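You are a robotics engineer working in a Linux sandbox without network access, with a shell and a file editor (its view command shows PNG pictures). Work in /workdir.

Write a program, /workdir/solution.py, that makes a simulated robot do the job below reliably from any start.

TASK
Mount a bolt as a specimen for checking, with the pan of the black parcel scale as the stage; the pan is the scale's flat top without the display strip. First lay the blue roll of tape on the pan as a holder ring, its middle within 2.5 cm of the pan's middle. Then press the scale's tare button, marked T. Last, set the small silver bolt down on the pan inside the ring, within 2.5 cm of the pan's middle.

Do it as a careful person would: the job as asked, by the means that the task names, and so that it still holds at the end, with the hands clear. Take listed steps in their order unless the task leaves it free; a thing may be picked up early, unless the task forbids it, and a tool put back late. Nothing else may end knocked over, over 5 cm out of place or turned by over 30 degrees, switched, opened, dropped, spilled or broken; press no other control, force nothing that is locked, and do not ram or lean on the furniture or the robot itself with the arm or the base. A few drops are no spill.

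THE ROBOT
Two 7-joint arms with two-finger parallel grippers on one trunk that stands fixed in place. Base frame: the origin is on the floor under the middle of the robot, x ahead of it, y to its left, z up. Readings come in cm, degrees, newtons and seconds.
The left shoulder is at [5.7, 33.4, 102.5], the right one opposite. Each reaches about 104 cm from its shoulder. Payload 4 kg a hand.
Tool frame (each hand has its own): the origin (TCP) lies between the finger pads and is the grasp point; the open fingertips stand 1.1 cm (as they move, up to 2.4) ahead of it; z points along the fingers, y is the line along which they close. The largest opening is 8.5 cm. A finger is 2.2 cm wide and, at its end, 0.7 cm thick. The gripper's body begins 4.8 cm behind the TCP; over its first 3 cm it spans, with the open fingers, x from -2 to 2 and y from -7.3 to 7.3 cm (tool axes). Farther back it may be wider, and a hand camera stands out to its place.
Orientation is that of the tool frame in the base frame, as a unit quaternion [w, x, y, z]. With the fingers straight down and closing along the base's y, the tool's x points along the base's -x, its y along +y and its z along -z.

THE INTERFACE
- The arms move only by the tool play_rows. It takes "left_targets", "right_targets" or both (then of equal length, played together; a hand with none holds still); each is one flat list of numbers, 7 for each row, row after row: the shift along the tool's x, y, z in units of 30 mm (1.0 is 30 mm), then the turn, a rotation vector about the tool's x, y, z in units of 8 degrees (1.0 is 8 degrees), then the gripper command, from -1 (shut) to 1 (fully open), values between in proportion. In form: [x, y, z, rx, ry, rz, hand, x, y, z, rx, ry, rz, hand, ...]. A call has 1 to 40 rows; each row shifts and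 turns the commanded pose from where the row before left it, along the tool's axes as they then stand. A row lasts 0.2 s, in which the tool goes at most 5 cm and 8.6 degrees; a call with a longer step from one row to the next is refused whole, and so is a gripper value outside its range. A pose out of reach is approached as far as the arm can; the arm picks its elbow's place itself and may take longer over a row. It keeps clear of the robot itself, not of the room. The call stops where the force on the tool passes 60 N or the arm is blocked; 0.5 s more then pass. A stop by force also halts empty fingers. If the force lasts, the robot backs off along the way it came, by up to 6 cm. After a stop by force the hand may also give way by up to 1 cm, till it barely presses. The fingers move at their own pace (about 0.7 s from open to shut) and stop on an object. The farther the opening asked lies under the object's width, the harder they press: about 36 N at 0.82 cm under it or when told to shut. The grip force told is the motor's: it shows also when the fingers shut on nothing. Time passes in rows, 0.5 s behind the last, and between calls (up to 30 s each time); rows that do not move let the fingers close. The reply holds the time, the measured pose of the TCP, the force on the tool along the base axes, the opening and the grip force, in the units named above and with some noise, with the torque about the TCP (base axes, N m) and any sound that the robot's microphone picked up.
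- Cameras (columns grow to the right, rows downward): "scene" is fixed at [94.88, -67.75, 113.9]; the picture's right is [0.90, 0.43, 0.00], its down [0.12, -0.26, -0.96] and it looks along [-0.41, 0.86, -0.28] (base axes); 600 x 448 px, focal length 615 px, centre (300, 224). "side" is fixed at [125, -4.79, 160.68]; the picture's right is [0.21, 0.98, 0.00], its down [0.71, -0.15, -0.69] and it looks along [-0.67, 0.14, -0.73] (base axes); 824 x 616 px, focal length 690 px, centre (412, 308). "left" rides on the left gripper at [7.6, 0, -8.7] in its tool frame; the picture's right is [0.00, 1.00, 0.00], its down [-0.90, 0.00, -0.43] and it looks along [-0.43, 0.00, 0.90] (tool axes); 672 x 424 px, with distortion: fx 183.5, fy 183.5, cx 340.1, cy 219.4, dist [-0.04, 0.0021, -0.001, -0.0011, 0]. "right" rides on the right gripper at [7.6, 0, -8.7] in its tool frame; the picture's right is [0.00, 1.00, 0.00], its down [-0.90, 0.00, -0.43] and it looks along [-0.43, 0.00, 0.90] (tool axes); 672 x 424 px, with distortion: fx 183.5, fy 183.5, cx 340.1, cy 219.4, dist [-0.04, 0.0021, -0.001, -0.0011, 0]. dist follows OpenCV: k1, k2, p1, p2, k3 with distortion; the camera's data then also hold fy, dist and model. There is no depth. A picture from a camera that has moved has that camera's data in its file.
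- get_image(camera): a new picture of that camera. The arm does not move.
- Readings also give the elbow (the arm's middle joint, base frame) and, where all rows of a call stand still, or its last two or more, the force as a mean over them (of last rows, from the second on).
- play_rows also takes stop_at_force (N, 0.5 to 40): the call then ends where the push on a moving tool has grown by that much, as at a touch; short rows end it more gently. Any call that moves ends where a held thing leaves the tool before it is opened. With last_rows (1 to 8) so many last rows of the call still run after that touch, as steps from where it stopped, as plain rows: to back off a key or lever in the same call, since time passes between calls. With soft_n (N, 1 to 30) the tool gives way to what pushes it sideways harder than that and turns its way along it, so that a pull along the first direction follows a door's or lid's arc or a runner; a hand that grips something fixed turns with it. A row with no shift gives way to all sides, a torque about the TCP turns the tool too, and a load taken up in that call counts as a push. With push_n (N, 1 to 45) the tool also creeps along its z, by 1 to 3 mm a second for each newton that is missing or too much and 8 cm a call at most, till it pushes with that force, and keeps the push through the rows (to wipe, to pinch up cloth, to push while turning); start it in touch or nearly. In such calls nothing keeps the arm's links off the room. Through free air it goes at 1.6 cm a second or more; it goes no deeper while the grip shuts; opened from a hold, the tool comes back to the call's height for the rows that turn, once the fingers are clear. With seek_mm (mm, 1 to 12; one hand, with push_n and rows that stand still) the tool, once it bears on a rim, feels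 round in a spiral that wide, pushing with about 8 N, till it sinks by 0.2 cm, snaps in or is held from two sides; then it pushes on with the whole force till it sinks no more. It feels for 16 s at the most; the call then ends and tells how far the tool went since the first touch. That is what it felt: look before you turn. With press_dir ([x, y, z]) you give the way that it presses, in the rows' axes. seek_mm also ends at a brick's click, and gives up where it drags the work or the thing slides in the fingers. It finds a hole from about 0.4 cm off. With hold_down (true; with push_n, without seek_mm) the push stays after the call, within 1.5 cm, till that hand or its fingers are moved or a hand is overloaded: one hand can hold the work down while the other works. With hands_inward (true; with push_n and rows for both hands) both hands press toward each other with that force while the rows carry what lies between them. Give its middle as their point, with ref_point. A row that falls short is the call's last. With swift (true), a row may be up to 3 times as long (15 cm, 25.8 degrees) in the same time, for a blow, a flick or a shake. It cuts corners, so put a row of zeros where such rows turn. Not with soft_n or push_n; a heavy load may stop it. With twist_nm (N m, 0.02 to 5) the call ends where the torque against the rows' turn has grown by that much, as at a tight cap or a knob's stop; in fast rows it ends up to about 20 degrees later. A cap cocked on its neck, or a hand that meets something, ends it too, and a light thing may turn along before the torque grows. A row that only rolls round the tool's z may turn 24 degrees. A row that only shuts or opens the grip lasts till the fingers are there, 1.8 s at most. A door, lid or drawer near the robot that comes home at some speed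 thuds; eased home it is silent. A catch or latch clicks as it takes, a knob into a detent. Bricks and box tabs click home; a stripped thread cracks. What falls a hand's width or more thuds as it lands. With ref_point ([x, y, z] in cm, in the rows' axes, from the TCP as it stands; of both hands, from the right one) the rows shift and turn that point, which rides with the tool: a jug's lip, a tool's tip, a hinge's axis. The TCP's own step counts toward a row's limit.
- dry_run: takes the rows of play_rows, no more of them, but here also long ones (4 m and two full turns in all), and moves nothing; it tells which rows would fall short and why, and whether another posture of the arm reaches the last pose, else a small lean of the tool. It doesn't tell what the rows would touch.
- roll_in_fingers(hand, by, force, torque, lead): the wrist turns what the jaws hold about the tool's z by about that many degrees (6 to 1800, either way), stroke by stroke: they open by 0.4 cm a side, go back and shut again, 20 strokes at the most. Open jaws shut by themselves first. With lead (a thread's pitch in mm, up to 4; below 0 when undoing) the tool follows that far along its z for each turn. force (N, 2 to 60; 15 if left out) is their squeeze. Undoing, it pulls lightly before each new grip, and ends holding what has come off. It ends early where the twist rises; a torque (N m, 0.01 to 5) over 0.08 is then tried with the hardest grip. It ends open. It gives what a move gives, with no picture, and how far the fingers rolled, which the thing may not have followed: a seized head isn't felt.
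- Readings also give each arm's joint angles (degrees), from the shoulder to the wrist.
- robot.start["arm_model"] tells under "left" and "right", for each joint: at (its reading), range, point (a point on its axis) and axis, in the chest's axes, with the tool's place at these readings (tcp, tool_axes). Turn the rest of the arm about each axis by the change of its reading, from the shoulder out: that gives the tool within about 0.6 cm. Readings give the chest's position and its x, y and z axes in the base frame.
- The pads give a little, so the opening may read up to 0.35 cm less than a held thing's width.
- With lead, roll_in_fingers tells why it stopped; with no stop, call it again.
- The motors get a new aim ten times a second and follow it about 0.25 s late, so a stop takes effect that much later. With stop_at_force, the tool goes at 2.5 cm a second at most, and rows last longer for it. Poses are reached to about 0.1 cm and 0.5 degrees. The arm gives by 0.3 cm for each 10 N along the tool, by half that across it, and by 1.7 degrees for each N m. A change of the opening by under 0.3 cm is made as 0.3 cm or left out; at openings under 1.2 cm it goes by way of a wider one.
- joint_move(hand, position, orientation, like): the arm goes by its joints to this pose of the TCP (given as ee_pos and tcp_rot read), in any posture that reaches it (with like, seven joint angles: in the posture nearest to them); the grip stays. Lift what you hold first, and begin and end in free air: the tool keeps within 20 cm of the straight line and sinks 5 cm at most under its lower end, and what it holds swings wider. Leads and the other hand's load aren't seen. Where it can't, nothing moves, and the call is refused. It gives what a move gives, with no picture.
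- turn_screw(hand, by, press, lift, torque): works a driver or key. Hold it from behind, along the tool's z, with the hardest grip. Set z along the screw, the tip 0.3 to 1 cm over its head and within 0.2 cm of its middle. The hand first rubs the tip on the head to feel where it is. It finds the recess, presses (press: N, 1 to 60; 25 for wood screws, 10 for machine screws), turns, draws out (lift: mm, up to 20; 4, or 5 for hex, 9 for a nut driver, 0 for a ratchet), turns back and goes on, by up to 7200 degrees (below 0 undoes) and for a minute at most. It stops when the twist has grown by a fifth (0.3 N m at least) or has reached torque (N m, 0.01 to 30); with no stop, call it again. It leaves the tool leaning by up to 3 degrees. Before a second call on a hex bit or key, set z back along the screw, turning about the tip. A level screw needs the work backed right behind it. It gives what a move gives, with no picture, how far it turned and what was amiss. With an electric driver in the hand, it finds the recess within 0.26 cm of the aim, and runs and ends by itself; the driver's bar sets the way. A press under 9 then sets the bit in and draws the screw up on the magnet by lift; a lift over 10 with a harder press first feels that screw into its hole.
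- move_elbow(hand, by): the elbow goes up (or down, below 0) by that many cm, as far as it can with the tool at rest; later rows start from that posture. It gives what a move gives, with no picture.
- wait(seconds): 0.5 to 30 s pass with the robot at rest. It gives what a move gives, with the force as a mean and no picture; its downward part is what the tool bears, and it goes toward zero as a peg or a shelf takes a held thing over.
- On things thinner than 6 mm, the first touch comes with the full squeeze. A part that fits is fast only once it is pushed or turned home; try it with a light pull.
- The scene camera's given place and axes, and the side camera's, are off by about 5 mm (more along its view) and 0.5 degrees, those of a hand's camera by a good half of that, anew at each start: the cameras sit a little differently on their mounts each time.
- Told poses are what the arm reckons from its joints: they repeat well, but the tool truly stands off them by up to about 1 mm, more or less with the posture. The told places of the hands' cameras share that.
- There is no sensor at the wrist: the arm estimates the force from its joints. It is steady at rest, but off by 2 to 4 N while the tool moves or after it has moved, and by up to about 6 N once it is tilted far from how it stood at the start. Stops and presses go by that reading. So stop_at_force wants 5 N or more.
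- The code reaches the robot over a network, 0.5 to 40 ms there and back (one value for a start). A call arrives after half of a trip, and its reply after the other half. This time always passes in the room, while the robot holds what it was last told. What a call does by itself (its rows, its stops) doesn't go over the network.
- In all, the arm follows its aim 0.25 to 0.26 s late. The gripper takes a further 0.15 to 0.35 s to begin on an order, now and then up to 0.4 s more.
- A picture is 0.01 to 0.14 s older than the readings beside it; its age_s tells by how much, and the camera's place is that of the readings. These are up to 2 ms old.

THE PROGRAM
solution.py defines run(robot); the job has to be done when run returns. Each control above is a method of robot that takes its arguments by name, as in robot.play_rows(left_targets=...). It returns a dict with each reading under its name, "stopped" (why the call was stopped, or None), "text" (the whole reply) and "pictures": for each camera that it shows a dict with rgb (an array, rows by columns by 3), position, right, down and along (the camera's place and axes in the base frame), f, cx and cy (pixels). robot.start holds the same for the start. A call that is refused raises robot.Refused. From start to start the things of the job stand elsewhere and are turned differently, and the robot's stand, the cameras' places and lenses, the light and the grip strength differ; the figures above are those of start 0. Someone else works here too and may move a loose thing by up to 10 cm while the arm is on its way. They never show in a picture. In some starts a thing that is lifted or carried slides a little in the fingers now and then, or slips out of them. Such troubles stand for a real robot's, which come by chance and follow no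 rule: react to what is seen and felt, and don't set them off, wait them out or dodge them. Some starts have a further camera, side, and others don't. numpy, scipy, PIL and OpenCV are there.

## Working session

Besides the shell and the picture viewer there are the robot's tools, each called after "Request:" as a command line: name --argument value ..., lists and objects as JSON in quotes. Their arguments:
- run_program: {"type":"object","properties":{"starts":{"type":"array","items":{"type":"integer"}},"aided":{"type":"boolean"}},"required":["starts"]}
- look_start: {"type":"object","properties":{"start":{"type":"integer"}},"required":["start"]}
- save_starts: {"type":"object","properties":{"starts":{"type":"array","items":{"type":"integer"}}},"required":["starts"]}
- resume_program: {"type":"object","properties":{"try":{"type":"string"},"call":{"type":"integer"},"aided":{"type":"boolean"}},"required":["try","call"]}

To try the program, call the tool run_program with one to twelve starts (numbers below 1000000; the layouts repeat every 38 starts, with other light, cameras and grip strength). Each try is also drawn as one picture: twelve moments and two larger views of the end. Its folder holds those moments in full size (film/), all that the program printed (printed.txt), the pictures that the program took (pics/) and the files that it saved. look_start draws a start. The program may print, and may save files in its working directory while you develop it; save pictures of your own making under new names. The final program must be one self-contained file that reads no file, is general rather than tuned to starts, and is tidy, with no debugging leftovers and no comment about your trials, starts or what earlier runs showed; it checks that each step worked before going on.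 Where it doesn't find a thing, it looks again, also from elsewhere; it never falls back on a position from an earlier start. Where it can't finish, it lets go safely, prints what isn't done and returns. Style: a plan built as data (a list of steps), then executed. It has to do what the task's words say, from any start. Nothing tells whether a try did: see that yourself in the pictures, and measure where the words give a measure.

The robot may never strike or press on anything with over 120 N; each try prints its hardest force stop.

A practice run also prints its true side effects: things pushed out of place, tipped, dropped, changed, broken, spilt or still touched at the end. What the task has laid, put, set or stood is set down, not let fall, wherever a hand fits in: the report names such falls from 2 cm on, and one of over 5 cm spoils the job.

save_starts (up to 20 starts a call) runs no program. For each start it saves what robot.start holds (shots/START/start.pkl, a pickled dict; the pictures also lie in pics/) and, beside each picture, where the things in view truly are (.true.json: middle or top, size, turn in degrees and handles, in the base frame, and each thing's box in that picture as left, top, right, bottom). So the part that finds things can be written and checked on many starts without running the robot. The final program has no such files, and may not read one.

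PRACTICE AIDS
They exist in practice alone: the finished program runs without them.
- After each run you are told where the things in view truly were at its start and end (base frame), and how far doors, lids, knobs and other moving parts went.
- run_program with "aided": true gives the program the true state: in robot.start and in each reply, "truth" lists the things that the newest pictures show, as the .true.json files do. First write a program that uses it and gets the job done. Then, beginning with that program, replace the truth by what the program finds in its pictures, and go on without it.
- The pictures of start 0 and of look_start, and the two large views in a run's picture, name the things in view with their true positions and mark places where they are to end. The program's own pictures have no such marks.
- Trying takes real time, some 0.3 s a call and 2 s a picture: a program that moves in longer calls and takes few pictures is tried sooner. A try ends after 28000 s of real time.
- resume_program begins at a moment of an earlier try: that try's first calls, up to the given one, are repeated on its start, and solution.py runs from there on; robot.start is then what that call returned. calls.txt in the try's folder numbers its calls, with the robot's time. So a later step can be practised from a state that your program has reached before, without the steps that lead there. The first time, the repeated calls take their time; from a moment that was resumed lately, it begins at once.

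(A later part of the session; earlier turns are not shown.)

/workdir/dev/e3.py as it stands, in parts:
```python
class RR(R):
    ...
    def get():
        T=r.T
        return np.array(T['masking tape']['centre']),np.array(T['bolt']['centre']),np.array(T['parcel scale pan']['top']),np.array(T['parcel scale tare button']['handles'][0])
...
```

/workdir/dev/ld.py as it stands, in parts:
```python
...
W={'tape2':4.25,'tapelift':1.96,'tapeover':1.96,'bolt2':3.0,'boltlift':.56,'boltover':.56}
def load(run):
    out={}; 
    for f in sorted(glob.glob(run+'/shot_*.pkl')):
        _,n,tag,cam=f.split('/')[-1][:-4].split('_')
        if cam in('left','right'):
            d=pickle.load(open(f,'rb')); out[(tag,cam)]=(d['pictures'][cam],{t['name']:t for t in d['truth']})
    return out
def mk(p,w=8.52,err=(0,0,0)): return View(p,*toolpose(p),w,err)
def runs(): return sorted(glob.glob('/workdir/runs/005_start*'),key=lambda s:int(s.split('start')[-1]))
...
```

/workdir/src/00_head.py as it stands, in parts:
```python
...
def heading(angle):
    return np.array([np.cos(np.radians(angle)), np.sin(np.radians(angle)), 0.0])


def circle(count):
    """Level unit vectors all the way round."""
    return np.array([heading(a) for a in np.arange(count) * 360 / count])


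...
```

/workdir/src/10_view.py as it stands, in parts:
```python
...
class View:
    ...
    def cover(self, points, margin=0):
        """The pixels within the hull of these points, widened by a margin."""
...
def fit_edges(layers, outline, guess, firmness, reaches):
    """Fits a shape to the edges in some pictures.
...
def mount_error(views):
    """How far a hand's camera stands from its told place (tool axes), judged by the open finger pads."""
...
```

View /workdir/v/m.png

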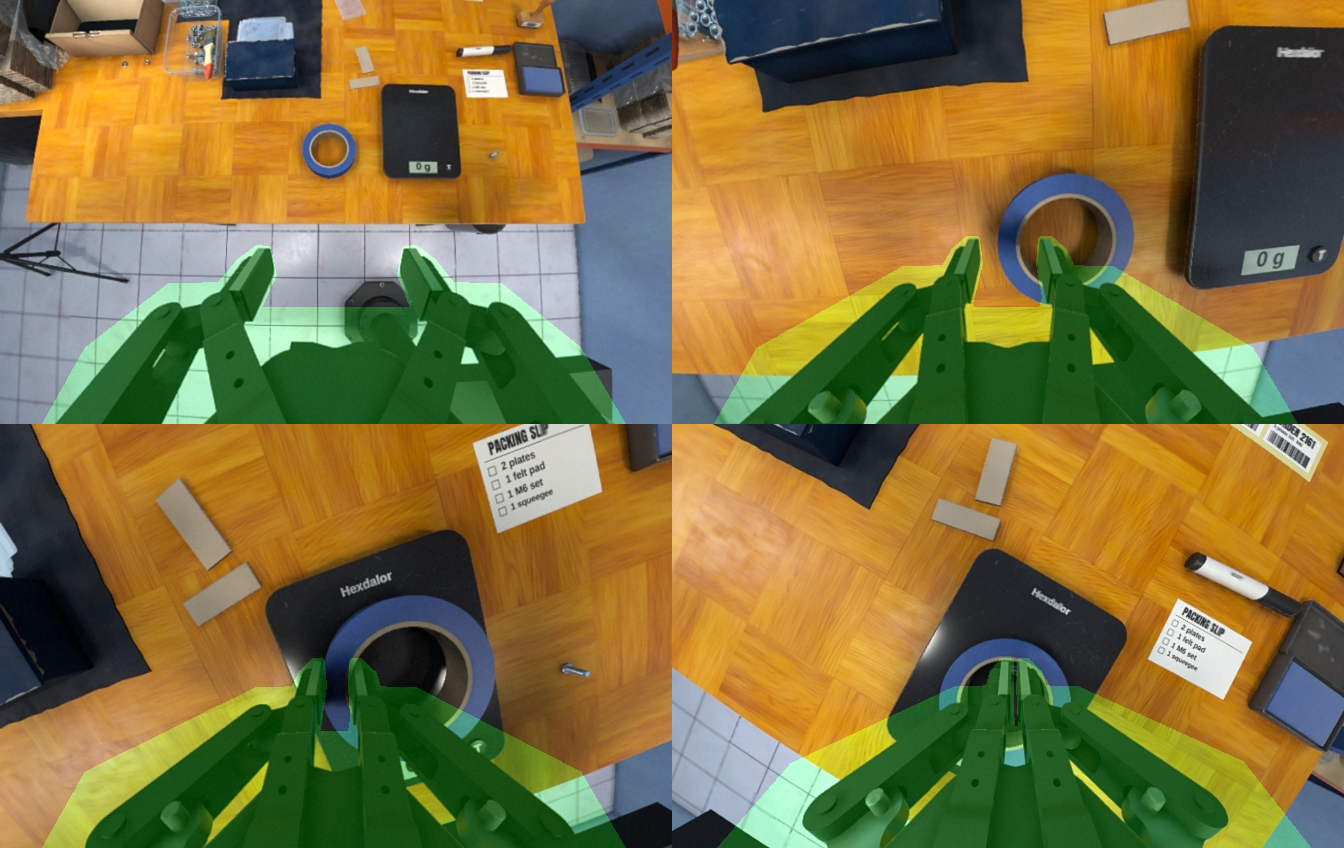

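View /workdir/v/o.png

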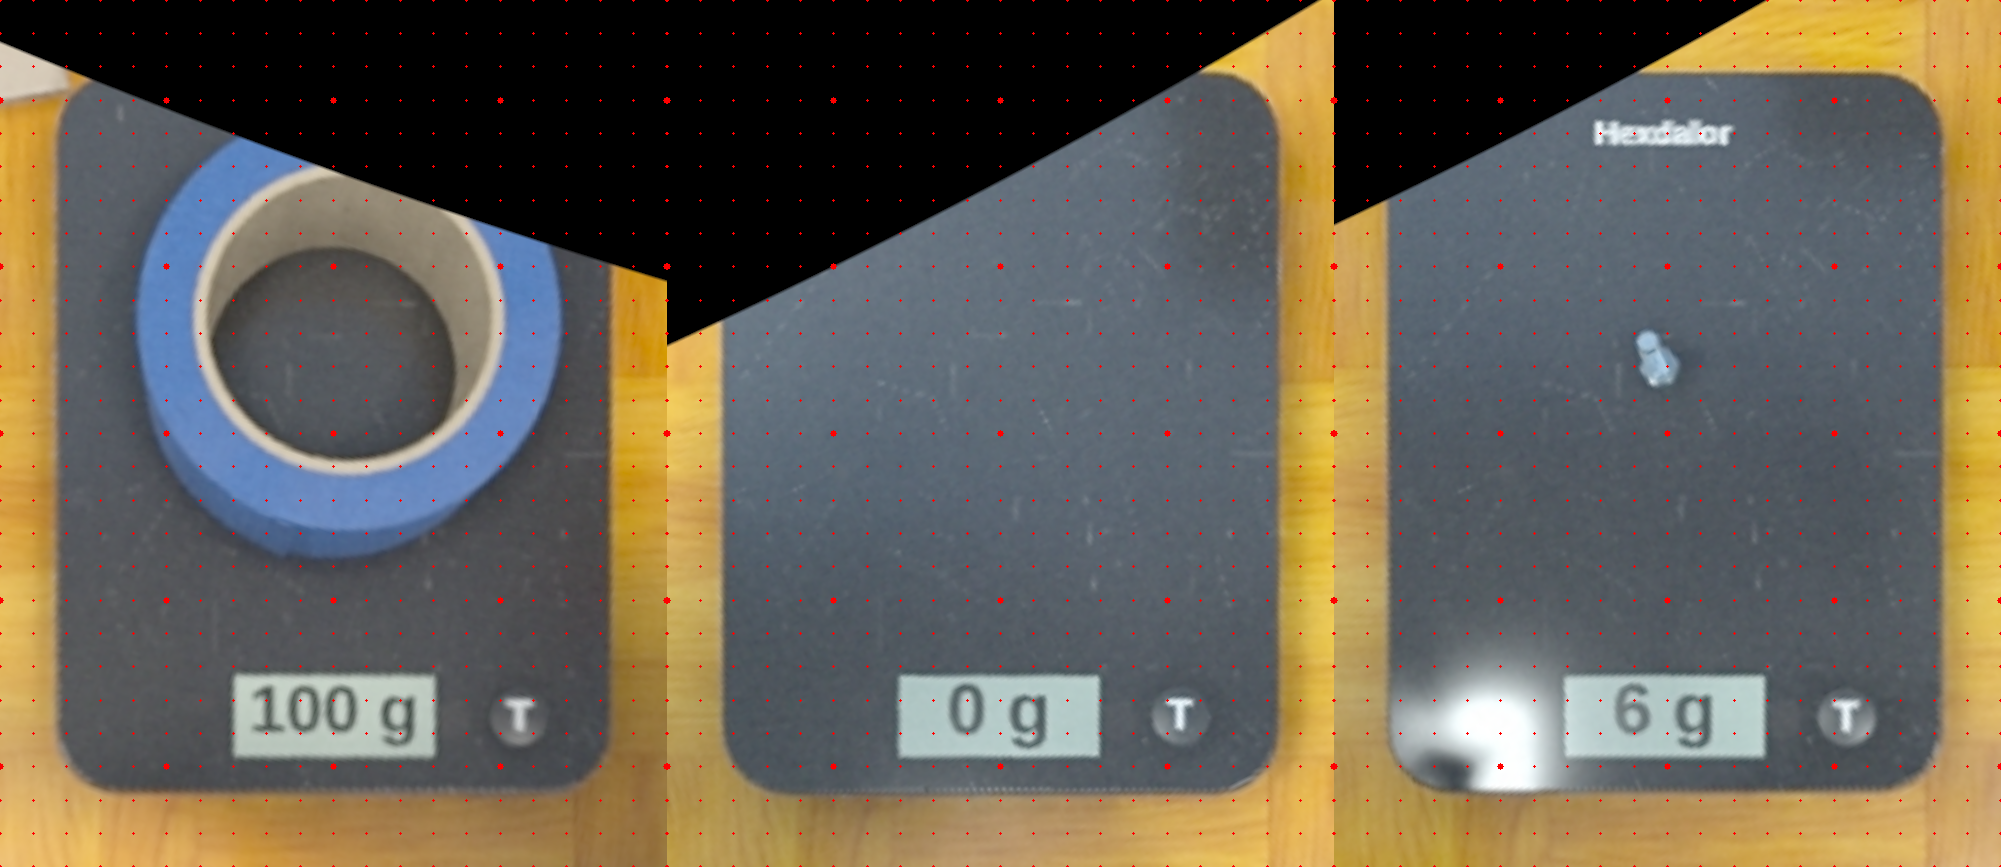

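```bash
cd /workdir; cat > dev/t2.py <<'E'
exec(open('/workdir/dev/ld.py').read())
np.set_printoptions(suppress=True,linewidth=200,precision=2)
def rr(L,Wd,r):
    P=[];N=[]
    for k in range(4):
        n=heading(90*k); t=heading(90*k+90); a,b=(L,Wd) if k%2==0 else (Wd,L)
        for s in np.linspace(-1,1,14): P.append(n*a+t*s*(b-r)); N.append(n)
        for g in (22.5,45,67.5): m=heading(90*k+g); P.append(n*(a-r)+t*(b-r)+m*r); N.append(m)
    return np.array(P),np.array(N)
out=[]
for run in runs():
    s=int(run.split('start')[-1]); st=pickle.load(open(f'/workdir/shots/{s}/start.pkl','rb')); D=load(run)
    for cam in('left','right'):
        keys=[k for k in D if k[1]==cam and k[0] not in('tapelift','tapeover')]
        e=mount_error([mk(st['pictures'][cam])]+[mk(D[k][0]) for k in keys if k[0] not in W])
        layers=[]
        for k in keys:
            v=mk(D[k][0],W.get(k[0],8.52),e); T=D[k][1]
            if 'parcel scale pan' not in T or 'masking tape' not in T: continue
            v.sc=np.array(T['parcel scale pan']['top'])-[1.8,0,0]; v.rg=np.array(T['masking tape']['centre'])+[0,0,1.27]; v.kind='s'
            C=circle(24)*5.7
            layers.append((v,v.warm,v.clear*~v.cover(np.vstack([v.rg+C,v.rg+C-2.5*UP]),3)))
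            if v.rg[2]<83:
                u=mk(D[k][0],W.get(k[0],8.52),e); u.sc,u.rg,u.kind=v.sc,v.rg,'r'; layers.append((u,u.warm,u.clear))
        def outline(v,x):
            L,Wd,r,th,ro,ri,hh=x[6:]
            if v.kind=='s':
                P,N=rr(L,Wd,r); P=P+v.sc; P=P-UP*th*(((v.position-P)*N).sum(1)>0)[:,None]
            else:
                C=circle(48); P=v.rg+C*ro; P=P-UP*hh*(((v.position-P)*C).sum(1)>0)[:,None]
                P=np.vstack([P,v.rg+C*ri]); N=np.vstack([C,-C])
            d=(P-v.position)@v.tool-x[:3]; d=Rot.from_rotvec(np.radians(x[3:6])).inv().apply(d)
            return v.position+d@v.tool.T,(np.cross(UP,N),N)
        x,sh,vis=fit_edges(layers,outline,[0]*6+[11,8.5,2,.4,5.6,4.1,2.5],[1]*13,(5,3,2,2))
        print(s,cam[0],e,'res',x[:3],'rot',x[3:6],'dims',x[6:],round(sh,2)); out.append(np.r_[e,x])
out=np.array(out); print(out.mean(0)); print(out.std(0))
E
python3 dev/t2.py
```

```text
0 l [-0.25  0.09  0.01] res [-0.   -0.01 -0.06] rot [-0.09 -0.11  0.14] dims [10.93  8.42  2.02  0.44  5.62  4.12  2.27] 1.0
0 r [-0.02 -0.08  0.39] res [-0.01  0.05 -0.26] rot [-0.02 -0.01  0.25] dims [10.95  8.44  2.02  0.17  5.61  4.1   2.42] 1.0
1 l [0.06 0.22 0.23] res [-0.04 -0.17 -0.15] rot [-0.29 -0.12 -0.23] dims [10.94  8.41  2.    0.44  5.61  4.12  2.05] 0.99
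1 r [ 0.23 -0.17 -0.07] res [-0.02  0.1  -0.24] rot [ 0.04 -0.24  0.26] dims [10.95  8.44  2.01  0.25  5.62  4.09  2.42] 1.0
2 l [-0.19  0.3   0.21] res [-0.11 -0.14 -0.14] rot [-0.04 -0.04 -0.24] dims [10.93  8.44  2.02  0.42  5.62  4.12  2.35] 1.0
2 r [0.27 0.07 0.33] res [ 0.01  0.06 -0.19] rot [ 0.24 -0.22 -0.06] dims [10.96  8.45  2.03  0.19  5.62  4.09  2.42] 1.0
7 l [-0.11  0.14 -0.07] res [-0.16 -0.12 -0.14] rot [-0.13  0.13  0.09] dims [10.95  8.4   2.11  0.53  5.6   4.11  2.32] 0.99
7 r [ 0.3  -0.17  0.85] res [ 0.01  0.04 -0.08] rot [-0.1  -0.32  0.01] dims [10.91  8.38  2.    0.44  5.58  4.09  2.53] 0.96
11 l [ 0.48  0.28 -0.24] res [-0.12 -0.15 -0.15] rot [-0.23  0.37  0.33] dims [10.95  8.43  2.05  0.43  5.61  4.12  2.19] 0.98
11 r [0.32 0.15 0.  ] res [-0.09  0.02 -0.18] rot [-0.1  -0.02 -0.1 ] dims [10.96  8.45  2.04  0.21  5.62  4.08  2.39] 0.98
15 l [ 0.41  0.03 -0.43] res [-0.1  -0.09 -0.22] rot [ 0.12 -0.   -0.1 ] dims [10.98  8.46  2.07  0.37  5.64  4.13  2.03] 0.99
15 r [ 0.21 -0.27 -0.06] res [-0.07  0.02 -0.17] rot [ 0.11  0.13 -0.28] dims [10.95  8.45  2.02  0.19  5.62  4.08  2.44] 1.0
17 l [ 0.32  0.16 -0.02] res [-0.02 -0.07 -0.22] rot [ 0.03 -0.08 -0.08] dims [10.97  8.47  2.03  0.32  5.65  4.14  2.27] 1.0
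17 r [0.07 0.03 0.48] res [-0.06 -0.05 -0.24] rot [-0.08 -0.04 -0.34] dims [10.97  8.45  2.04  0.17  5.61  4.1   2.38] 1.0
21 l [0.11 0.16 0.3 ] res [-0.13 -0.14 -0.27] rot [-0.23  0.41 -0.04] dims [10.95  8.45  2.02  0.37  5.64  4.14  2.27] 1.0
21 r [0.29 0.04 0.31] res [-0.03  0.04 -0.41] rot [-0.25  0.17 -0.1 ] dims [11.    8.49  2.08  0.02  5.63  4.09  2.39] 1.0
27 l [ 0.21 -0.19  0.4 ] res [-0.02 -0.1  -0.15] rot [-0.05 -0.03 -0.05] dims [10.91  8.4   2.02  0.5   5.62  4.13  1.84] 1.0
27 r [0.07 0.05 0.23] res [-0.07  0.17 -0.17] rot [ 0.26 -0.08 -0.04] dims [10.96  8.45  2.03  0.26  5.62  4.1   2.45] 0.99
28 l [0.43 0.18 0.65] res [ 0.08 -0.23 -0.3 ] rot [-0.08  0.14 -0.74] dims [10.94  8.42  2.07  0.43  5.63  4.14  1.7 ] 0.99
28 r [ 0.21 -0.11  0.12] res [-0.13  0.05 -0.23] rot [ 0.11  0.14 -0.2 ] dims [10.99  8.46  2.04  0.15  5.62  4.1   2.41] 0.99
33 l [ 0.15  0.35 -0.36] res [-0.28 -0.11 -0.06] rot [-0.5   0.53 -0.05] dims [10.93  8.38  2.    0.49  5.59  4.11  2.46] 1.0
33 r [ 0.   -0.2  -0.07] res [-0.04  0.14 -0.26] rot [0.04 0.23 0.22] dims [10.96  8.43  2.02  0.21  5.62  4.12  2.38] 0.98
37 l [ 0.4  -0.   -0.23] res [ 0.04 -0.   -0.25] rot [ 0.21  0.19 -0.05] dims [10.93  8.43  2.02  0.43  5.62  4.13  2.13] 1.0
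37 r [ 0.31 -0.04  0.23] res [-0.13  0.06 -0.24] rot [ 0.29  0.39 -0.15] dims [10.95  8.44  2.02  0.34  5.59  4.09  2.48] 0.96
[ 0.18  0.04  0.13 -0.06 -0.03 -0.2  -0.03  0.06 -0.06 10.95  8.44  2.03  0.32  5.62  4.11  2.29]
[0.19 0.17 0.3  0.07 0.1  0.08 0.19 0.21 0.22 0.02 0.03 0.03 0.13 0.01 0.02 0.2 ]
```

```bash
cd /workdir && ls . src dev v runs | head -120 && cat src/00_head.py src/10_view.py
```

```text
.:
crops.py
dev
mont.py
pics
runs
shots
solution.py
src
start0
summ.py
v

dev:
base.py
e1.py
e2.py
e3.py
fing.py
ld.py
sheet.py
t1.py
t2.py

runs:
003_start22
003_start4
004_start22
004_start4
005_start0
005_start1
005_start11
005_start15
005_start17
005_start2
005_start21
005_start27
005_start28
005_start33
005_start37
005_start7

src:
00_head.py
10_view.py

v:
crops.png
f.png
m.png
o.png
right_a.png
s1.png
s2.png
scene_a.png
side_a.png
"""Lay the tape roll on the scale's pan, tare the scale, set the bolt inside the ring.

Lengths are in cm, angles in degrees, places in the base frame.
"""
from dataclasses import dataclass
from functools import cached_property

import cv2
import numpy as np
from scipy import ndimage
from scipy.spatial.transform import Rotation

UP = np.array([0.0, 0.0, 1.0])
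OPEN = 8.5
PAD_HALF_WIDTH, PAD_THICKNESS, PAD_LENGTH = 1.1, 0.7, 3.7


def heading(angle):
    return np.array([np.cos(np.radians(angle)), np.sin(np.radians(angle)), 0.0])


def circle(count):
    """Level unit vectors all the way round."""
    return np.array([heading(a) for a in np.arange(count) * 360 / count])


def apart(a, b):
    """The level distance between two places."""
    return float(np.hypot(a[0] - b[0], a[1] - b[1]))


def tip_ahead(opening):
    """How far the fingertips stand ahead of the TCP; they swing on links as they close."""
    return np.sqrt(5.67 ** 2 - (opening / 2 - 0.55) ** 2) - 3.2


# ---------------------------------------------------------------- pictures

class View:
    """A picture from a hand's camera, with the pose and opening of that hand."""

    def __init__(self, picture, tcp, tool, opening, mount_error=(0.0, 0.0, 0.0)):
        self.rgb = np.asarray(picture["rgb"], np.float32)
        self.tcp, self.tool, self.opening = tcp, tool, opening
        self.position = np.asarray(picture["position"], float) + tool @ mount_error
        self.axes = np.array([picture["right"], picture["down"], picture["along"]], float)
        self.focal = np.array([picture["f"], picture.get("fy", picture["f"])], float)
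        self.centre = np.array([picture["cx"], picture["cy"]], float) - 0.5
        self.dist = np.asarray(picture.get("dist", np.zeros(5)), float)

    def pixels(self, points):
        local = (np.asarray(points, float) - self.position) @ self.axes.T
        depth = np.maximum(local[..., 2], 1e-3)
        x, y = (np.clip(local[..., i] / depth, -2.6, 2.6) for i in (0, 1))
        k1, k2, p1, p2, k3 = self.dist
        r = x * x + y * y
        radial = 1 + r * (k1 + r * (k2 + r * k3))
        bent = [x * radial + 2 * p1 * x * y + p2 * (r + 2 * x * x),
                y * radial + 2 * p2 * x * y + p1 * (r + 2 * y * y)]
        return np.stack(bent, -1) * self.focal + self.centre

    def sample(self, image, points):
        return sample(image, self.pixels(points))

    def cover(self, points, margin=0):
        """The pixels within the hull of these points, widened by a margin."""
        mask = np.zeros(self.rgb.shape[:2], np.uint8)
        hull = cv2.convexHull(np.round(self.pixels(points)).astype(np.int32))
        cv2.fillConvexPoly(mask, hull, 1)
        if margin:
            cv2.polylines(mask, [hull], True, 1, 2 * margin)
        return mask > 0

    @cached_property
    def clear(self):
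        """1 where the picture shows the room, 0 where it shows the gripper."""
        y, z = self.opening / 2, tip_ahead(self.opening)
        pad = [(y, z), (y + PAD_THICKNESS, z), (y + 1.3, z - 1.4), (y + 1.4, z - 3.8), (y, z - 3.8)]
        links = [(y + 0.1, z - 3.8), (y + 2.9, z - 3.9), (7.6, -5.6), (7.9, -9.0), (0.0, -7.0)]
        body = [(-4.0, -3.7), (4.0, -3.7), (4.0, -9.0), (-4.0, -9.0)]
        hidden = np.zeros(self.rgb.shape[:2], bool)
        for profile, half_width in ((pad, PAD_HALF_WIDTH), (links, 1.8), (body, 1.5)):
            for side in (-1, 1):
                corners = [(x, side * a, b) for a, b in profile for x in (-half_width, half_width)]
                hidden |= self.cover(self.tcp + np.array(corners) @ self.tool.T, 2)
        return (~hidden).astype(np.float32)

    @cached_property
    def warm(self):
        """Red over blue: high on wood, about zero on grey things, low on the tape."""
        return self.rgb[..., 0] - self.rgb[..., 2]

    @cached_property
    def tint(self):
        """The same as a share of the brightness, so that shadows don't count."""
        return self.warm / (self.rgb[..., 0] + self.rgb[..., 2] + 10)

    @cached_property
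    def grey(self):
        return self.rgb.mean(-1)


def sample(image, pixels):
    """Interpolates an image at an array of (column, row); zero outside of it."""
    grid = np.asarray(pixels, np.float32)
    values = cv2.remap(image, grid.reshape(len(grid), -1, 2), None, cv2.INTER_LINEAR)
    return values.reshape(grid.shape[:-1] + image.shape[2:])


def plane(middle, half_size, step, yaw=0.0):
    """A level grid of places round a middle."""
    a, b = (np.arange(-round(h / step), round(h / step) + 1) * step for h in half_size)
    return middle + a[:, None, None] * heading(yaw) + b[None, :, None] * heading(yaw + 90)


def fit_edges(layers, outline, guess, firmness, reaches):
    """Fits a shape to the edges in some pictures.

    layers: (view, image that rises outward across the shape's edge, mask of usable pixels).
    outline(view, values): points on the edge as that view sees it, and outward directions.
    firmness: how strongly each value is held to the guess.
    reaches: how many pixels to search across the edge, round by round.
    Returns the values, the share of the visible edge that fits and the share that is visible.
    """
    guess = np.array(guess, float)
    values, holding = guess.copy(), np.diag(np.asarray(firmness, float))
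    for reach in reaches:
        slopes, misses, found, visible = [], [], [], []
        offsets = np.arange(-reach - 2, reach + 2.1, 0.5)
        for view, image, usable in layers:
            points, outward = outline(view, values)
            at = view.pixels(points)
            across = edge_normals(view, points, outward)
            rays = at[:, None] + offsets[:, None] * across[:, None]
            rise = ndimage.gaussian_filter1d(sample(image, rays), 1.4, axis=1, order=1) * 2
            rise *= ndimage.minimum_filter1d(sample(usable, rays), 7, axis=1) > 0.99
            best = np.argmax(rise[:, 3:-3] / (1 + (offsets[3:-3] / (reach + 1)) ** 2), axis=1) + 3
            before, top, after = (rise[np.arange(len(at)), best + i] for i in (-1, 0, 1))
            between = np.clip((after - before) / np.maximum(4 * top - 2 * before - 2 * after, 1e-6), -1, 1)
            misses.append(offsets[best] + 0.5 * between)
            found.append(top > 4)
            visible.append(sample(usable, rays[:, len(offsets) // 2 + np.array([-4, 4])]).min(1) > 0.99)
            moved = [view.pixels(outline(view, values + step)[0]) for step in np.eye(len(values)) * 1e-3]
            slopes.append(np.stack([((m - at) * across).sum(1) * 1e3 for m in moved], 1))
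        slopes, misses, found, visible = map(np.concatenate, (slopes, misses, found, visible))
        step = np.zeros(len(values))
        for limit in (1.5 * reach, reach, max(0.6 * reach, 1.5)):
            weight = found * np.clip(1 - ((misses - slopes @ step) / limit) ** 2, 0, 1) ** 2
            weighted = slopes.T * weight
            step = np.linalg.solve(weighted @ slopes + holding, weighted @ misses + holding @ (guess - values))
        values = values + step
    fitting = found & visible & (np.abs(misses - slopes @ step) < 1.3)
    return values, fitting.sum() / max(visible.sum(), 1), visible.mean()


def edge_normals(view, points, outward):
    """Unit directions in the picture across an edge; outward is (along the edge, away from the shape)."""
    at = view.pixels(points)
    along, away = (view.pixels(points + 0.01 * d) - at for d in outward)
    across = along[:, ::-1] * (1, -1)
    across *= np.where((across * away).sum(1) < 0, -1, 1)[:, None]
    return across / np.maximum(np.linalg.norm(across, axis=1, keepdims=True), 1e-9)


def mount_error(views):
    """How far a hand's camera stands from its told place (tool axes), judged by the open finger pads."""
    def outline(view, error):
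        x, y, z = PAD_HALF_WIDTH, view.opening / 2, tip_ahead(view.opening)
        edges = [((x, y + 0.2, z), (x, y + PAD_THICKNESS - 0.15, z), (0, 0, 1), 6),
                 ((x - 0.3, y, z), (0.3 - x, y, z), (0, -1, 0), 8),
                 ((-x, y, z - 0.4), (-x, y, z - PAD_LENGTH + 0.4), (0, -1, 0), 10),
                 ((x, y + PAD_THICKNESS, z - 0.2), (x, y + PAD_THICKNESS, z - 0.8), (0, 1, 0), 4)]
        rows = np.array([np.array([p, np.subtract(b, a), away]) * (1, side, 1)
                         for a, b, away, count in edges for p in np.linspace(a, b, count) for side in (-1, 1)])
        points, along, away = (rows[:, i] @ view.tool.T for i in range(3))
        return view.tcp + points - view.tool @ error, (along, away)

    shifts = np.stack(np.meshgrid(*[np.arange(-1.0, 1.01, 0.08)] * 3), -1).reshape(-1, 3)
    contrast = np.zeros(len(shifts))
    for view in views:
        points, outward = outline(view, np.zeros(3))
        at = view.pixels(points - (shifts @ view.tool.T)[:, None])
        across = 1.5 * edge_normals(view, points, outward)
        red = np.ascontiguousarray(view.rgb[..., 0])
        contrast += np.clip(sample(red, at + across) - sample(red, at - across), -60, 60).sum(1)
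    layers = [(v, np.ascontiguousarray(v.rgb[..., 0]), np.ones_like(v.grey)) for v in views]
    error, share, _ = fit_edges(layers, outline, shifts[np.argmax(contrast)], [1, 1, 1], (2, 2))
    return error if share > 0.4 else np.zeros(3)
```

```bash
cd /workdir && cat dev/ld.py dev/t2.py dev/base.py dev/e3.py dev/sheet.py
```

```text
import pickle,glob,json,sys,numpy as np,cv2
from scipy.spatial.transform import Rotation as Rot
exec(''.join(open(f).read() for f in sorted(glob.glob('/workdir/src/*.py'))))
CAMROT=np.array([[0,1,0],[-0.9026,0,-0.4305],[-0.4305,0,0.9026]])
def toolpose(p):
    A=np.array([p['right'],p['down'],p['along']]); M=A.T@CAMROT
    u,_,vt=np.linalg.svd(M); M=u@vt
    return np.array(p['position'])-M@np.array([7.6,0,-8.7]),M
W={'tape2':4.25,'tapelift':1.96,'tapeover':1.96,'bolt2':3.0,'boltlift':.56,'boltover':.56}
def load(run):
    out={}; 
    for f in sorted(glob.glob(run+'/shot_*.pkl')):
        _,n,tag,cam=f.split('/')[-1][:-4].split('_')
        if cam in('left','right'):
            d=pickle.load(open(f,'rb')); out[(tag,cam)]=(d['pictures'][cam],{t['name']:t for t in d['truth']})
    return out
def mk(p,w=8.52,err=(0,0,0)): return View(p,*toolpose(p),w,err)
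def runs(): return sorted(glob.glob('/workdir/runs/005_start*'),key=lambda s:int(s.split('start')[-1]))
def views(run):
    s=int(run.split('start')[-1]); st=pickle.load(open(f'/workdir/shots/{s}/start.pkl','rb')); D=load(run)
    err={c:mount_error([mk(st['pictures'][c]),mk(D['home',c][0])]) for c in('left','right')}
    return {k:(mk(p,W.get(k[0],8.52),err[k[1]]),T) for k,(p,T) in D.items()},err
exec(open('/workdir/dev/ld.py').read())
np.set_printoptions(suppress=True,linewidth=200,precision=2)
def rr(L,Wd,r):
    P=[];N=[]
    for k in range(4):
        n=heading(90*k); t=heading(90*k+90); a,b=(L,Wd) if k%2==0 else (Wd,L)
        for s in np.linspace(-1,1,14): P.append(n*a+t*s*(b-r)); N.append(n)
        for g in (22.5,45,67.5): m=heading(90*k+g); P.append(n*(a-r)+t*(b-r)+m*r); N.append(m)
    return np.array(P),np.array(N)
out=[]
for run in runs():
    s=int(run.split('start')[-1]); st=pickle.load(open(f'/workdir/shots/{s}/start.pkl','rb')); D=load(run)
    for cam in('left','right'):
        keys=[k for k in D if k[1]==cam and k[0] not in('tapelift','tapeover')]
        e=mount_error([mk(st['pictures'][cam])]+[mk(D[k][0]) for k in keys if k[0] not in W])
        layers=[]
        for k in keys:
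            v=mk(D[k][0],W.get(k[0],8.52),e); T=D[k][1]
            if 'parcel scale pan' not in T or 'masking tape' not in T: continue
            v.sc=np.array(T['parcel scale pan']['top'])-[1.8,0,0]; v.rg=np.array(T['masking tape']['centre'])+[0,0,1.27]; v.kind='s'
            C=circle(24)*5.7
            layers.append((v,v.warm,v.clear*~v.cover(np.vstack([v.rg+C,v.rg+C-2.5*UP]),3)))
            if v.rg[2]<83:
                u=mk(D[k][0],W.get(k[0],8.52),e); u.sc,u.rg,u.kind=v.sc,v.rg,'r'; layers.append((u,u.warm,u.clear))
        def outline(v,x):
            L,Wd,r,th,ro,ri,hh=x[6:]
            if v.kind=='s':
                P,N=rr(L,Wd,r); P=P+v.sc; P=P-UP*th*(((v.position-P)*N).sum(1)>0)[:,None]
            else:
                C=circle(48); P=v.rg+C*ro; P=P-UP*hh*(((v.position-P)*C).sum(1)>0)[:,None]
                P=np.vstack([P,v.rg+C*ri]); N=np.vstack([C,-C])
            d=(P-v.position)@v.tool-x[:3]; d=Rot.from_rotvec(np.radians(x[3:6])).inv().apply(d)
            return v.position+d@v.tool.T,(np.cross(UP,N),N)
        x,sh,vis=fit_edges(layers,outline,[0]*6+[11,8.5,2,.4,5.6,4.1,2.5],[1]*13,(5,3,2,2))
        print(s,cam[0],e,'res',x[:3],'rot',x[3:6],'dims',x[6:],round(sh,2)); out.append(np.r_[e,x])
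out=np.array(out); print(out.mean(0)); print(out.std(0))
import numpy as np, cv2, pickle, json
from scipy.spatial.transform import Rotation as Rot

SH={'left':np.array([5.7,33.4,102.5]),'right':np.array([5.7,-33.4,102.5])}
def frame(az,tilt):
    a,t=np.radians([az,tilt])
    z=np.array([np.sin(t)*np.cos(a),np.sin(t)*np.sin(a),-np.cos(t)])
    x=np.array([np.cos(t)*np.cos(a),np.cos(t)*np.sin(a),np.sin(t)])
    return np.column_stack([x,np.cross(z,x),z])
def qmat(q): return Rot.from_quat([q[1],q[2],q[3],q[0]]).as_matrix()
class R:
    def __init__(s,robot):
        s.r=robot; s.st=robot.start; s.g={'left':1.,'right':1.}; s.n=0; s.log=[]
    def pose(s,h): return np.array(s.st[h+'_ee_pos']),qmat(s.st[h+'_tcp_rot'])
    def rows(s,h,p,M,step=3.0,rstep=7.5,g=None):
        p0,M0=s.pose(h)
        if g is not None: s.g[h]=g
        rv=Rot.from_matrix(M0.T@M).as_rotvec()
        n=int(max(1,np.ceil(np.linalg.norm(p-p0)/step),np.ceil(np.degrees(np.linalg.norm(rv))/rstep)))
        out=[]
        for i in range(n):
            Mi=M0@Rot.from_rotvec(rv*i/n).as_matrix()
            out.append(list(Mi.T@(p-p0)/n/3)+list(np.degrees(rv)/n/8)+[s.g[h]])
        return out
    def play(s,h,rows,**k):
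        s.st=s.r.play_rows(**{h+'_targets':[float(v) for r in rows for v in r]},**k)
        return s.st
    def move(s,h,p,M,step=3.0,g=None,tag='',**k):
        p=np.array(p,float)
        rows=s.rows(h,p,M,step,g=g)
        for i in range(0,len(rows),40): s.play(h,rows[i:i+40],**k)
        s.rep(h,tag,p,M)
    def rep(s,h,tag,p=None,M=None):
        p1,M1=s.pose(h)
        e='' if p is None else f'err {np.round(p1-p,2)} {np.degrees(Rot.from_matrix(M.T@M1).magnitude()):.2f}'
        print(tag,h,'t',s.st['time_s'],'p',p1,e,'F',s.st[h+'_force'],'w',s.st[h+'_grip_width'],s.st[h+'_grasp_force'],'J',s.st[h+'_joint angles'],'el',s.st[h+'_elbow'],'stop',s.st['stopped'],'pics',list(s.st.get('pictures',{})))
    def grip(s,h,w,tag='grip'):
        s.g[h]=w/8.5*2-1
        s.play(h,[[0]*6+[s.g[h]]]); s.rep(h,tag)
    def shot(s,cam,tag):
        r=s.r.get_image(camera=cam)
        s.n+=1
        pickle.dump({k:r[k] for k in r},open(f'shot_{s.n:02d}_{tag}_{cam}.pkl','wb'))
        return r
    def flip(s):
        s.st=s.r.play_rows(left_targets=[0,0,0,0,0,22.5/8,1]*8,right_targets=[0,0,0,0,0,22.5/8,1]*8)
        s.rep('left','flip'); s.rep('right','flip')
def truth(st):
    T={}
    t=st['truth']
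    if isinstance(t,dict): t=t.get('things',t)
    for x in t: T[x['name']]=x
    return T
def az(h,p): return np.degrees(np.arctan2(p[1]-SH[h][1],p[0]-SH[h][0]))
def quat(M):
    q=Rot.from_matrix(M).as_quat(); return [float(q[3]),float(q[0]),float(q[1]),float(q[2])]
def tip(w): return 1.1+np.sqrt(5.67**2-(3.7-(8.5-w)/2)**2)-4.3
def tcp_for(corner,M,w): return np.array(corner,float)-M@np.array([-1.1,0,tip(w)])
def lean(h,pts,lo=15,reach=70.5):
    for t in range(lo,60):
        if all(np.linalg.norm(np.array(p)-33.4*frame(az(h,p),t)[:,2]-SH[h])<reach for p in pts): return t
    return 60
def unit(a): return np.array([np.cos(np.radians(a)),np.sin(np.radians(a)),0])
def home(r):
    for h,y in (('left',28),('right',-28)):
        r.st=r.r.joint_move(hand=h,position=[55,y,108],orientation=quat(frame(0,30)),like=[0,10,0,100,0,40,0]); r.rep(h,'home')
class RR(R):
    def rep(s,h,tag,p=None,M=None):
        R.rep(s,h,tag,p,M)
        for l in s.st['text'].split('\n'):
            if not l.startswith(('left_','right_','chest','time_s')) and 'joints allow' not in l: print('   TXT',l)
    def shot(s,cam,tag):
        r=R.shot(s,cam,tag); T=truth(r); s.T.update(T)
        print('   TRUE',tag,[(n[:12],T[n].get('centre'),T[n].get('tilt'),T[n].get('yaw')) for n in ('masking tape','bolt','parcel scale') if n in T])
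        return r
def run(robot):
    r=RR(robot); r.T=truth(robot.start)
    def get():
        T=r.T
        return np.array(T['masking tape']['centre']),np.array(T['bolt']['centre']),np.array(T['parcel scale pan']['top']),np.array(T['parcel scale tare button']['handles'][0])
    tape,bolt,pan,btn=get()
    up=np.array([0,0,1.])
    for h,y in (('left',26),('right',-26)):
        r.st=r.r.joint_move(hand=h,position=[50,y,108],orientation=quat(frame(0,30)),like=[0,10,0,100,0,40,0]); r.rep(h,'home')
    for c in ['left','right','scene','side']: r.shot(c,'home')
    def view(h,c,back,height,t,tag):
        a=az(h,c); M=frame(a,t)
        cam=np.array([c[0],c[1],80+height])-unit(a)*back
        r.move(h,cam-M@np.array([7.6,0,-8.7]),M,step=4.5,tag=tag); r.shot(h,tag)
    h='left'; t=lean(h,[tape,pan,pan+[0,0,5]]); print('tilt',t)
    view(h,tape,7,22,t,'tapeview')
    tape,bolt,pan,btn=get()
    def ring_pose(c,foot):
        a=az(h,c); M=frame(a,t); u=unit(a); side=unit(a+90)
        off=(2.2*np.cos(np.radians(t))-2.1*np.tan(np.radians(t)))/2
        corner=np.array([c[0],c[1],foot+0.4])-u*off+side*4.6
        return tcp_for(corner,M,2),M
    for k in range(3):
        p,M=ring_pose(tape,80)
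        r.move(h,p+up*3.2,M,g=0.0,tag='above'); r.shot(h,'tape2')
        old=tape; tape,bolt,pan,btn=get()
        if np.linalg.norm(old-tape)<0.3: break
    r.move(h,p,M,step=1,stop_at_force=10,tag='down')
    r.grip(h,0)
    r.move(h,p+up*3.3,M,step=1,tag='lift'); r.shot(h,'tapelift')
    p,M=ring_pose(pan,81.8)
    r.move(h,p+up*1.5,M,step=2,tag='carry'); r.shot(h,'tapeover')
    r.move(h,p-up*0.4,M,step=0.3,stop_at_force=6,tag='set')
    r.grip(h,4.2); 
    r.move(h,p+up*5,M,step=2,tag='up'); r.g[h]=1
    view(h,pan,12,22,t,'tapeset')
    r.move(h,[50,26,108],frame(0,30),step=4.5,g=1,tag='home')
    tape,bolt,pan,btn=get()
    h='right'; t=lean(h,[btn,btn+up*8],lo=20); a=az(h,btn); M=frame(a,t); print('tilt',t)
    view(h,btn,3,21,t,'btn')
    tape,bolt,pan,btn=get()
    p=tcp_for(btn,M,0)
    r.move(h,p+up*1,M,g=-1,tag='above')
    r.move(h,p-up*1,M,step=0.2,stop_at_force=8,tag='press')
    r.move(h,p+up*2,M,tag='above'); r.g[h]=1
    view(h,btn,3,21,t,'btn4')
    t=lean(h,[bolt,pan,pan+up*5]); print('tilt',t)
    def bolt_pose(c,foot):
        a=az(h,c); M=frame(a,t); u=unit(a)
        off=np.clip(1.1*(45-t)/35,0.15,1.1)
        return tcp_for(np.array([c[0],c[1],foot+0.6])-u*off,M,0.6),M
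    view(h,bolt,10,18,t,'bolt')
    tape,bolt,pan,btn=get()
    for k in range(3):
        p,M=bolt_pose(bolt,80)
        r.move(h,p+up*2.5,M,g=-0.3,tag='above'); r.shot(h,'bolt2')
        old=bolt; tape,bolt,pan,btn=get()
        if np.linalg.norm(old-bolt)<0.3: break
    r.move(h,p,M,step=1,stop_at_force=10,tag='down')
    r.grip(h,0)
    r.move(h,p+up*5.2,M,step=1,tag='lift'); r.shot(h,'boltlift')
    p,M=bolt_pose(pan,81.8)
    r.move(h,p+up*3.4,M,step=2,tag='carry'); r.shot(h,'boltover')
    r.move(h,p+up*.6,M,step=1,stop_at_force=8,tag='down')
    r.move(h,p-up*0.3,M,step=0.2,stop_at_force=6,tag='set')
    r.grip(h,2.2)
    r.move(h,p+up*5,M,step=2,tag='up'); r.g[h]=1
    view(h,pan,9,22,t,'boltset')
    r.move(h,[50,-26,108],frame(0,30),step=4.5,g=1,tag='home')
import sys,glob,pickle,cv2,numpy as np
def sheet(files,out,cols=3,sc=1.0):
    ims=[]
    for f in files:
        d=pickle.load(open(f,'rb')); p=list(d['pictures'].values())[0]
        im=cv2.resize(p['rgb'][:,:,::-1],(int(672*sc),int(424*sc)),interpolation=cv2.INTER_AREA)
        cv2.putText(im,f.split('/')[-1][5:-4],(5,20),0,0.6,(0,255,255),2); ims.append(im)
    while len(ims)%cols: ims.append(ims[0]*0)
    cv2.imwrite(out,np.vstack([np.hstack(ims[i:i+cols]) for i in range(0,len(ims),cols)]))
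if __name__=='__main__':
    f=sorted(glob.glob(sys.argv[1]+'/shot_*.pkl'))
    sheet(f[:12],'v/s1.png'); sheet(f[12:24],'v/s2.png')
```

```bash
cd /workdir && python dev/sheet.py runs/005_start0 && ls runs/005_start0 | head -40; cat shots/0/pics/000_side.true.json | head -120
```

```text
calls.txt
film
film.png
pics
printed.txt
shot_01_home_left.pkl
shot_02_home_right.pkl
shot_03_home_scene.pkl
shot_04_home_side.pkl
shot_05_tapeview_left.pkl
shot_06_tape2_left.pkl
shot_07_tapelift_left.pkl
shot_08_tapeover_left.pkl
shot_09_tapeset_left.pkl
shot_10_btn_right.pkl
shot_11_btn4_right.pkl
shot_12_bolt_right.pkl
shot_13_bolt2_right.pkl
shot_14_boltlift_right.pkl
shot_15_boltover_right.pkl
shot_16_boltset_right.pkl
solution.py
{"time_s": 0.0, "things": [{"name": "masking tape", "centre": [75.0, 18.0, 81.2], "size": [11.2, 11.2, 2.5], "yaw": -90.0, "tilt": 0, "foot_top_z": [80.0, 82.5], "box": [458, 381, 541, 460]}, {"name": "parcel scale pan", "top": [81.8, -2.0, 81.8], "size": [14.6, 14.0], "yaw": -90.0}, {"name": "parcel scale tare button", "centre": [71.4, -7.5, 81.9], "handles": [[71.4, -7.5, 82.1]], "moves": "slides", "axis": [0.0, 0.0, -1.0], "now": -0.0, "shut_open": [0.0, 0.2], "box": [303, 421, 317, 433]}, {"name": "bolt", "centre": [75.0, -19.0, 81.0], "size": [1.2, 1.0, 2.0], "yaw": -90.0, "tilt": 0, "foot_top_z": [80.0, 82.0], "box": [222, 463, 231, 476]}, {"name": "parcel scale", "centre": [80.0, -2.0, 80.9], "size": [17.0, 22.0, 1.8], "yaw": -90.0, "tilt": 0, "foot_top_z": [80.0, 81.8], "box": [288, 399, 442, 571]}]}
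```

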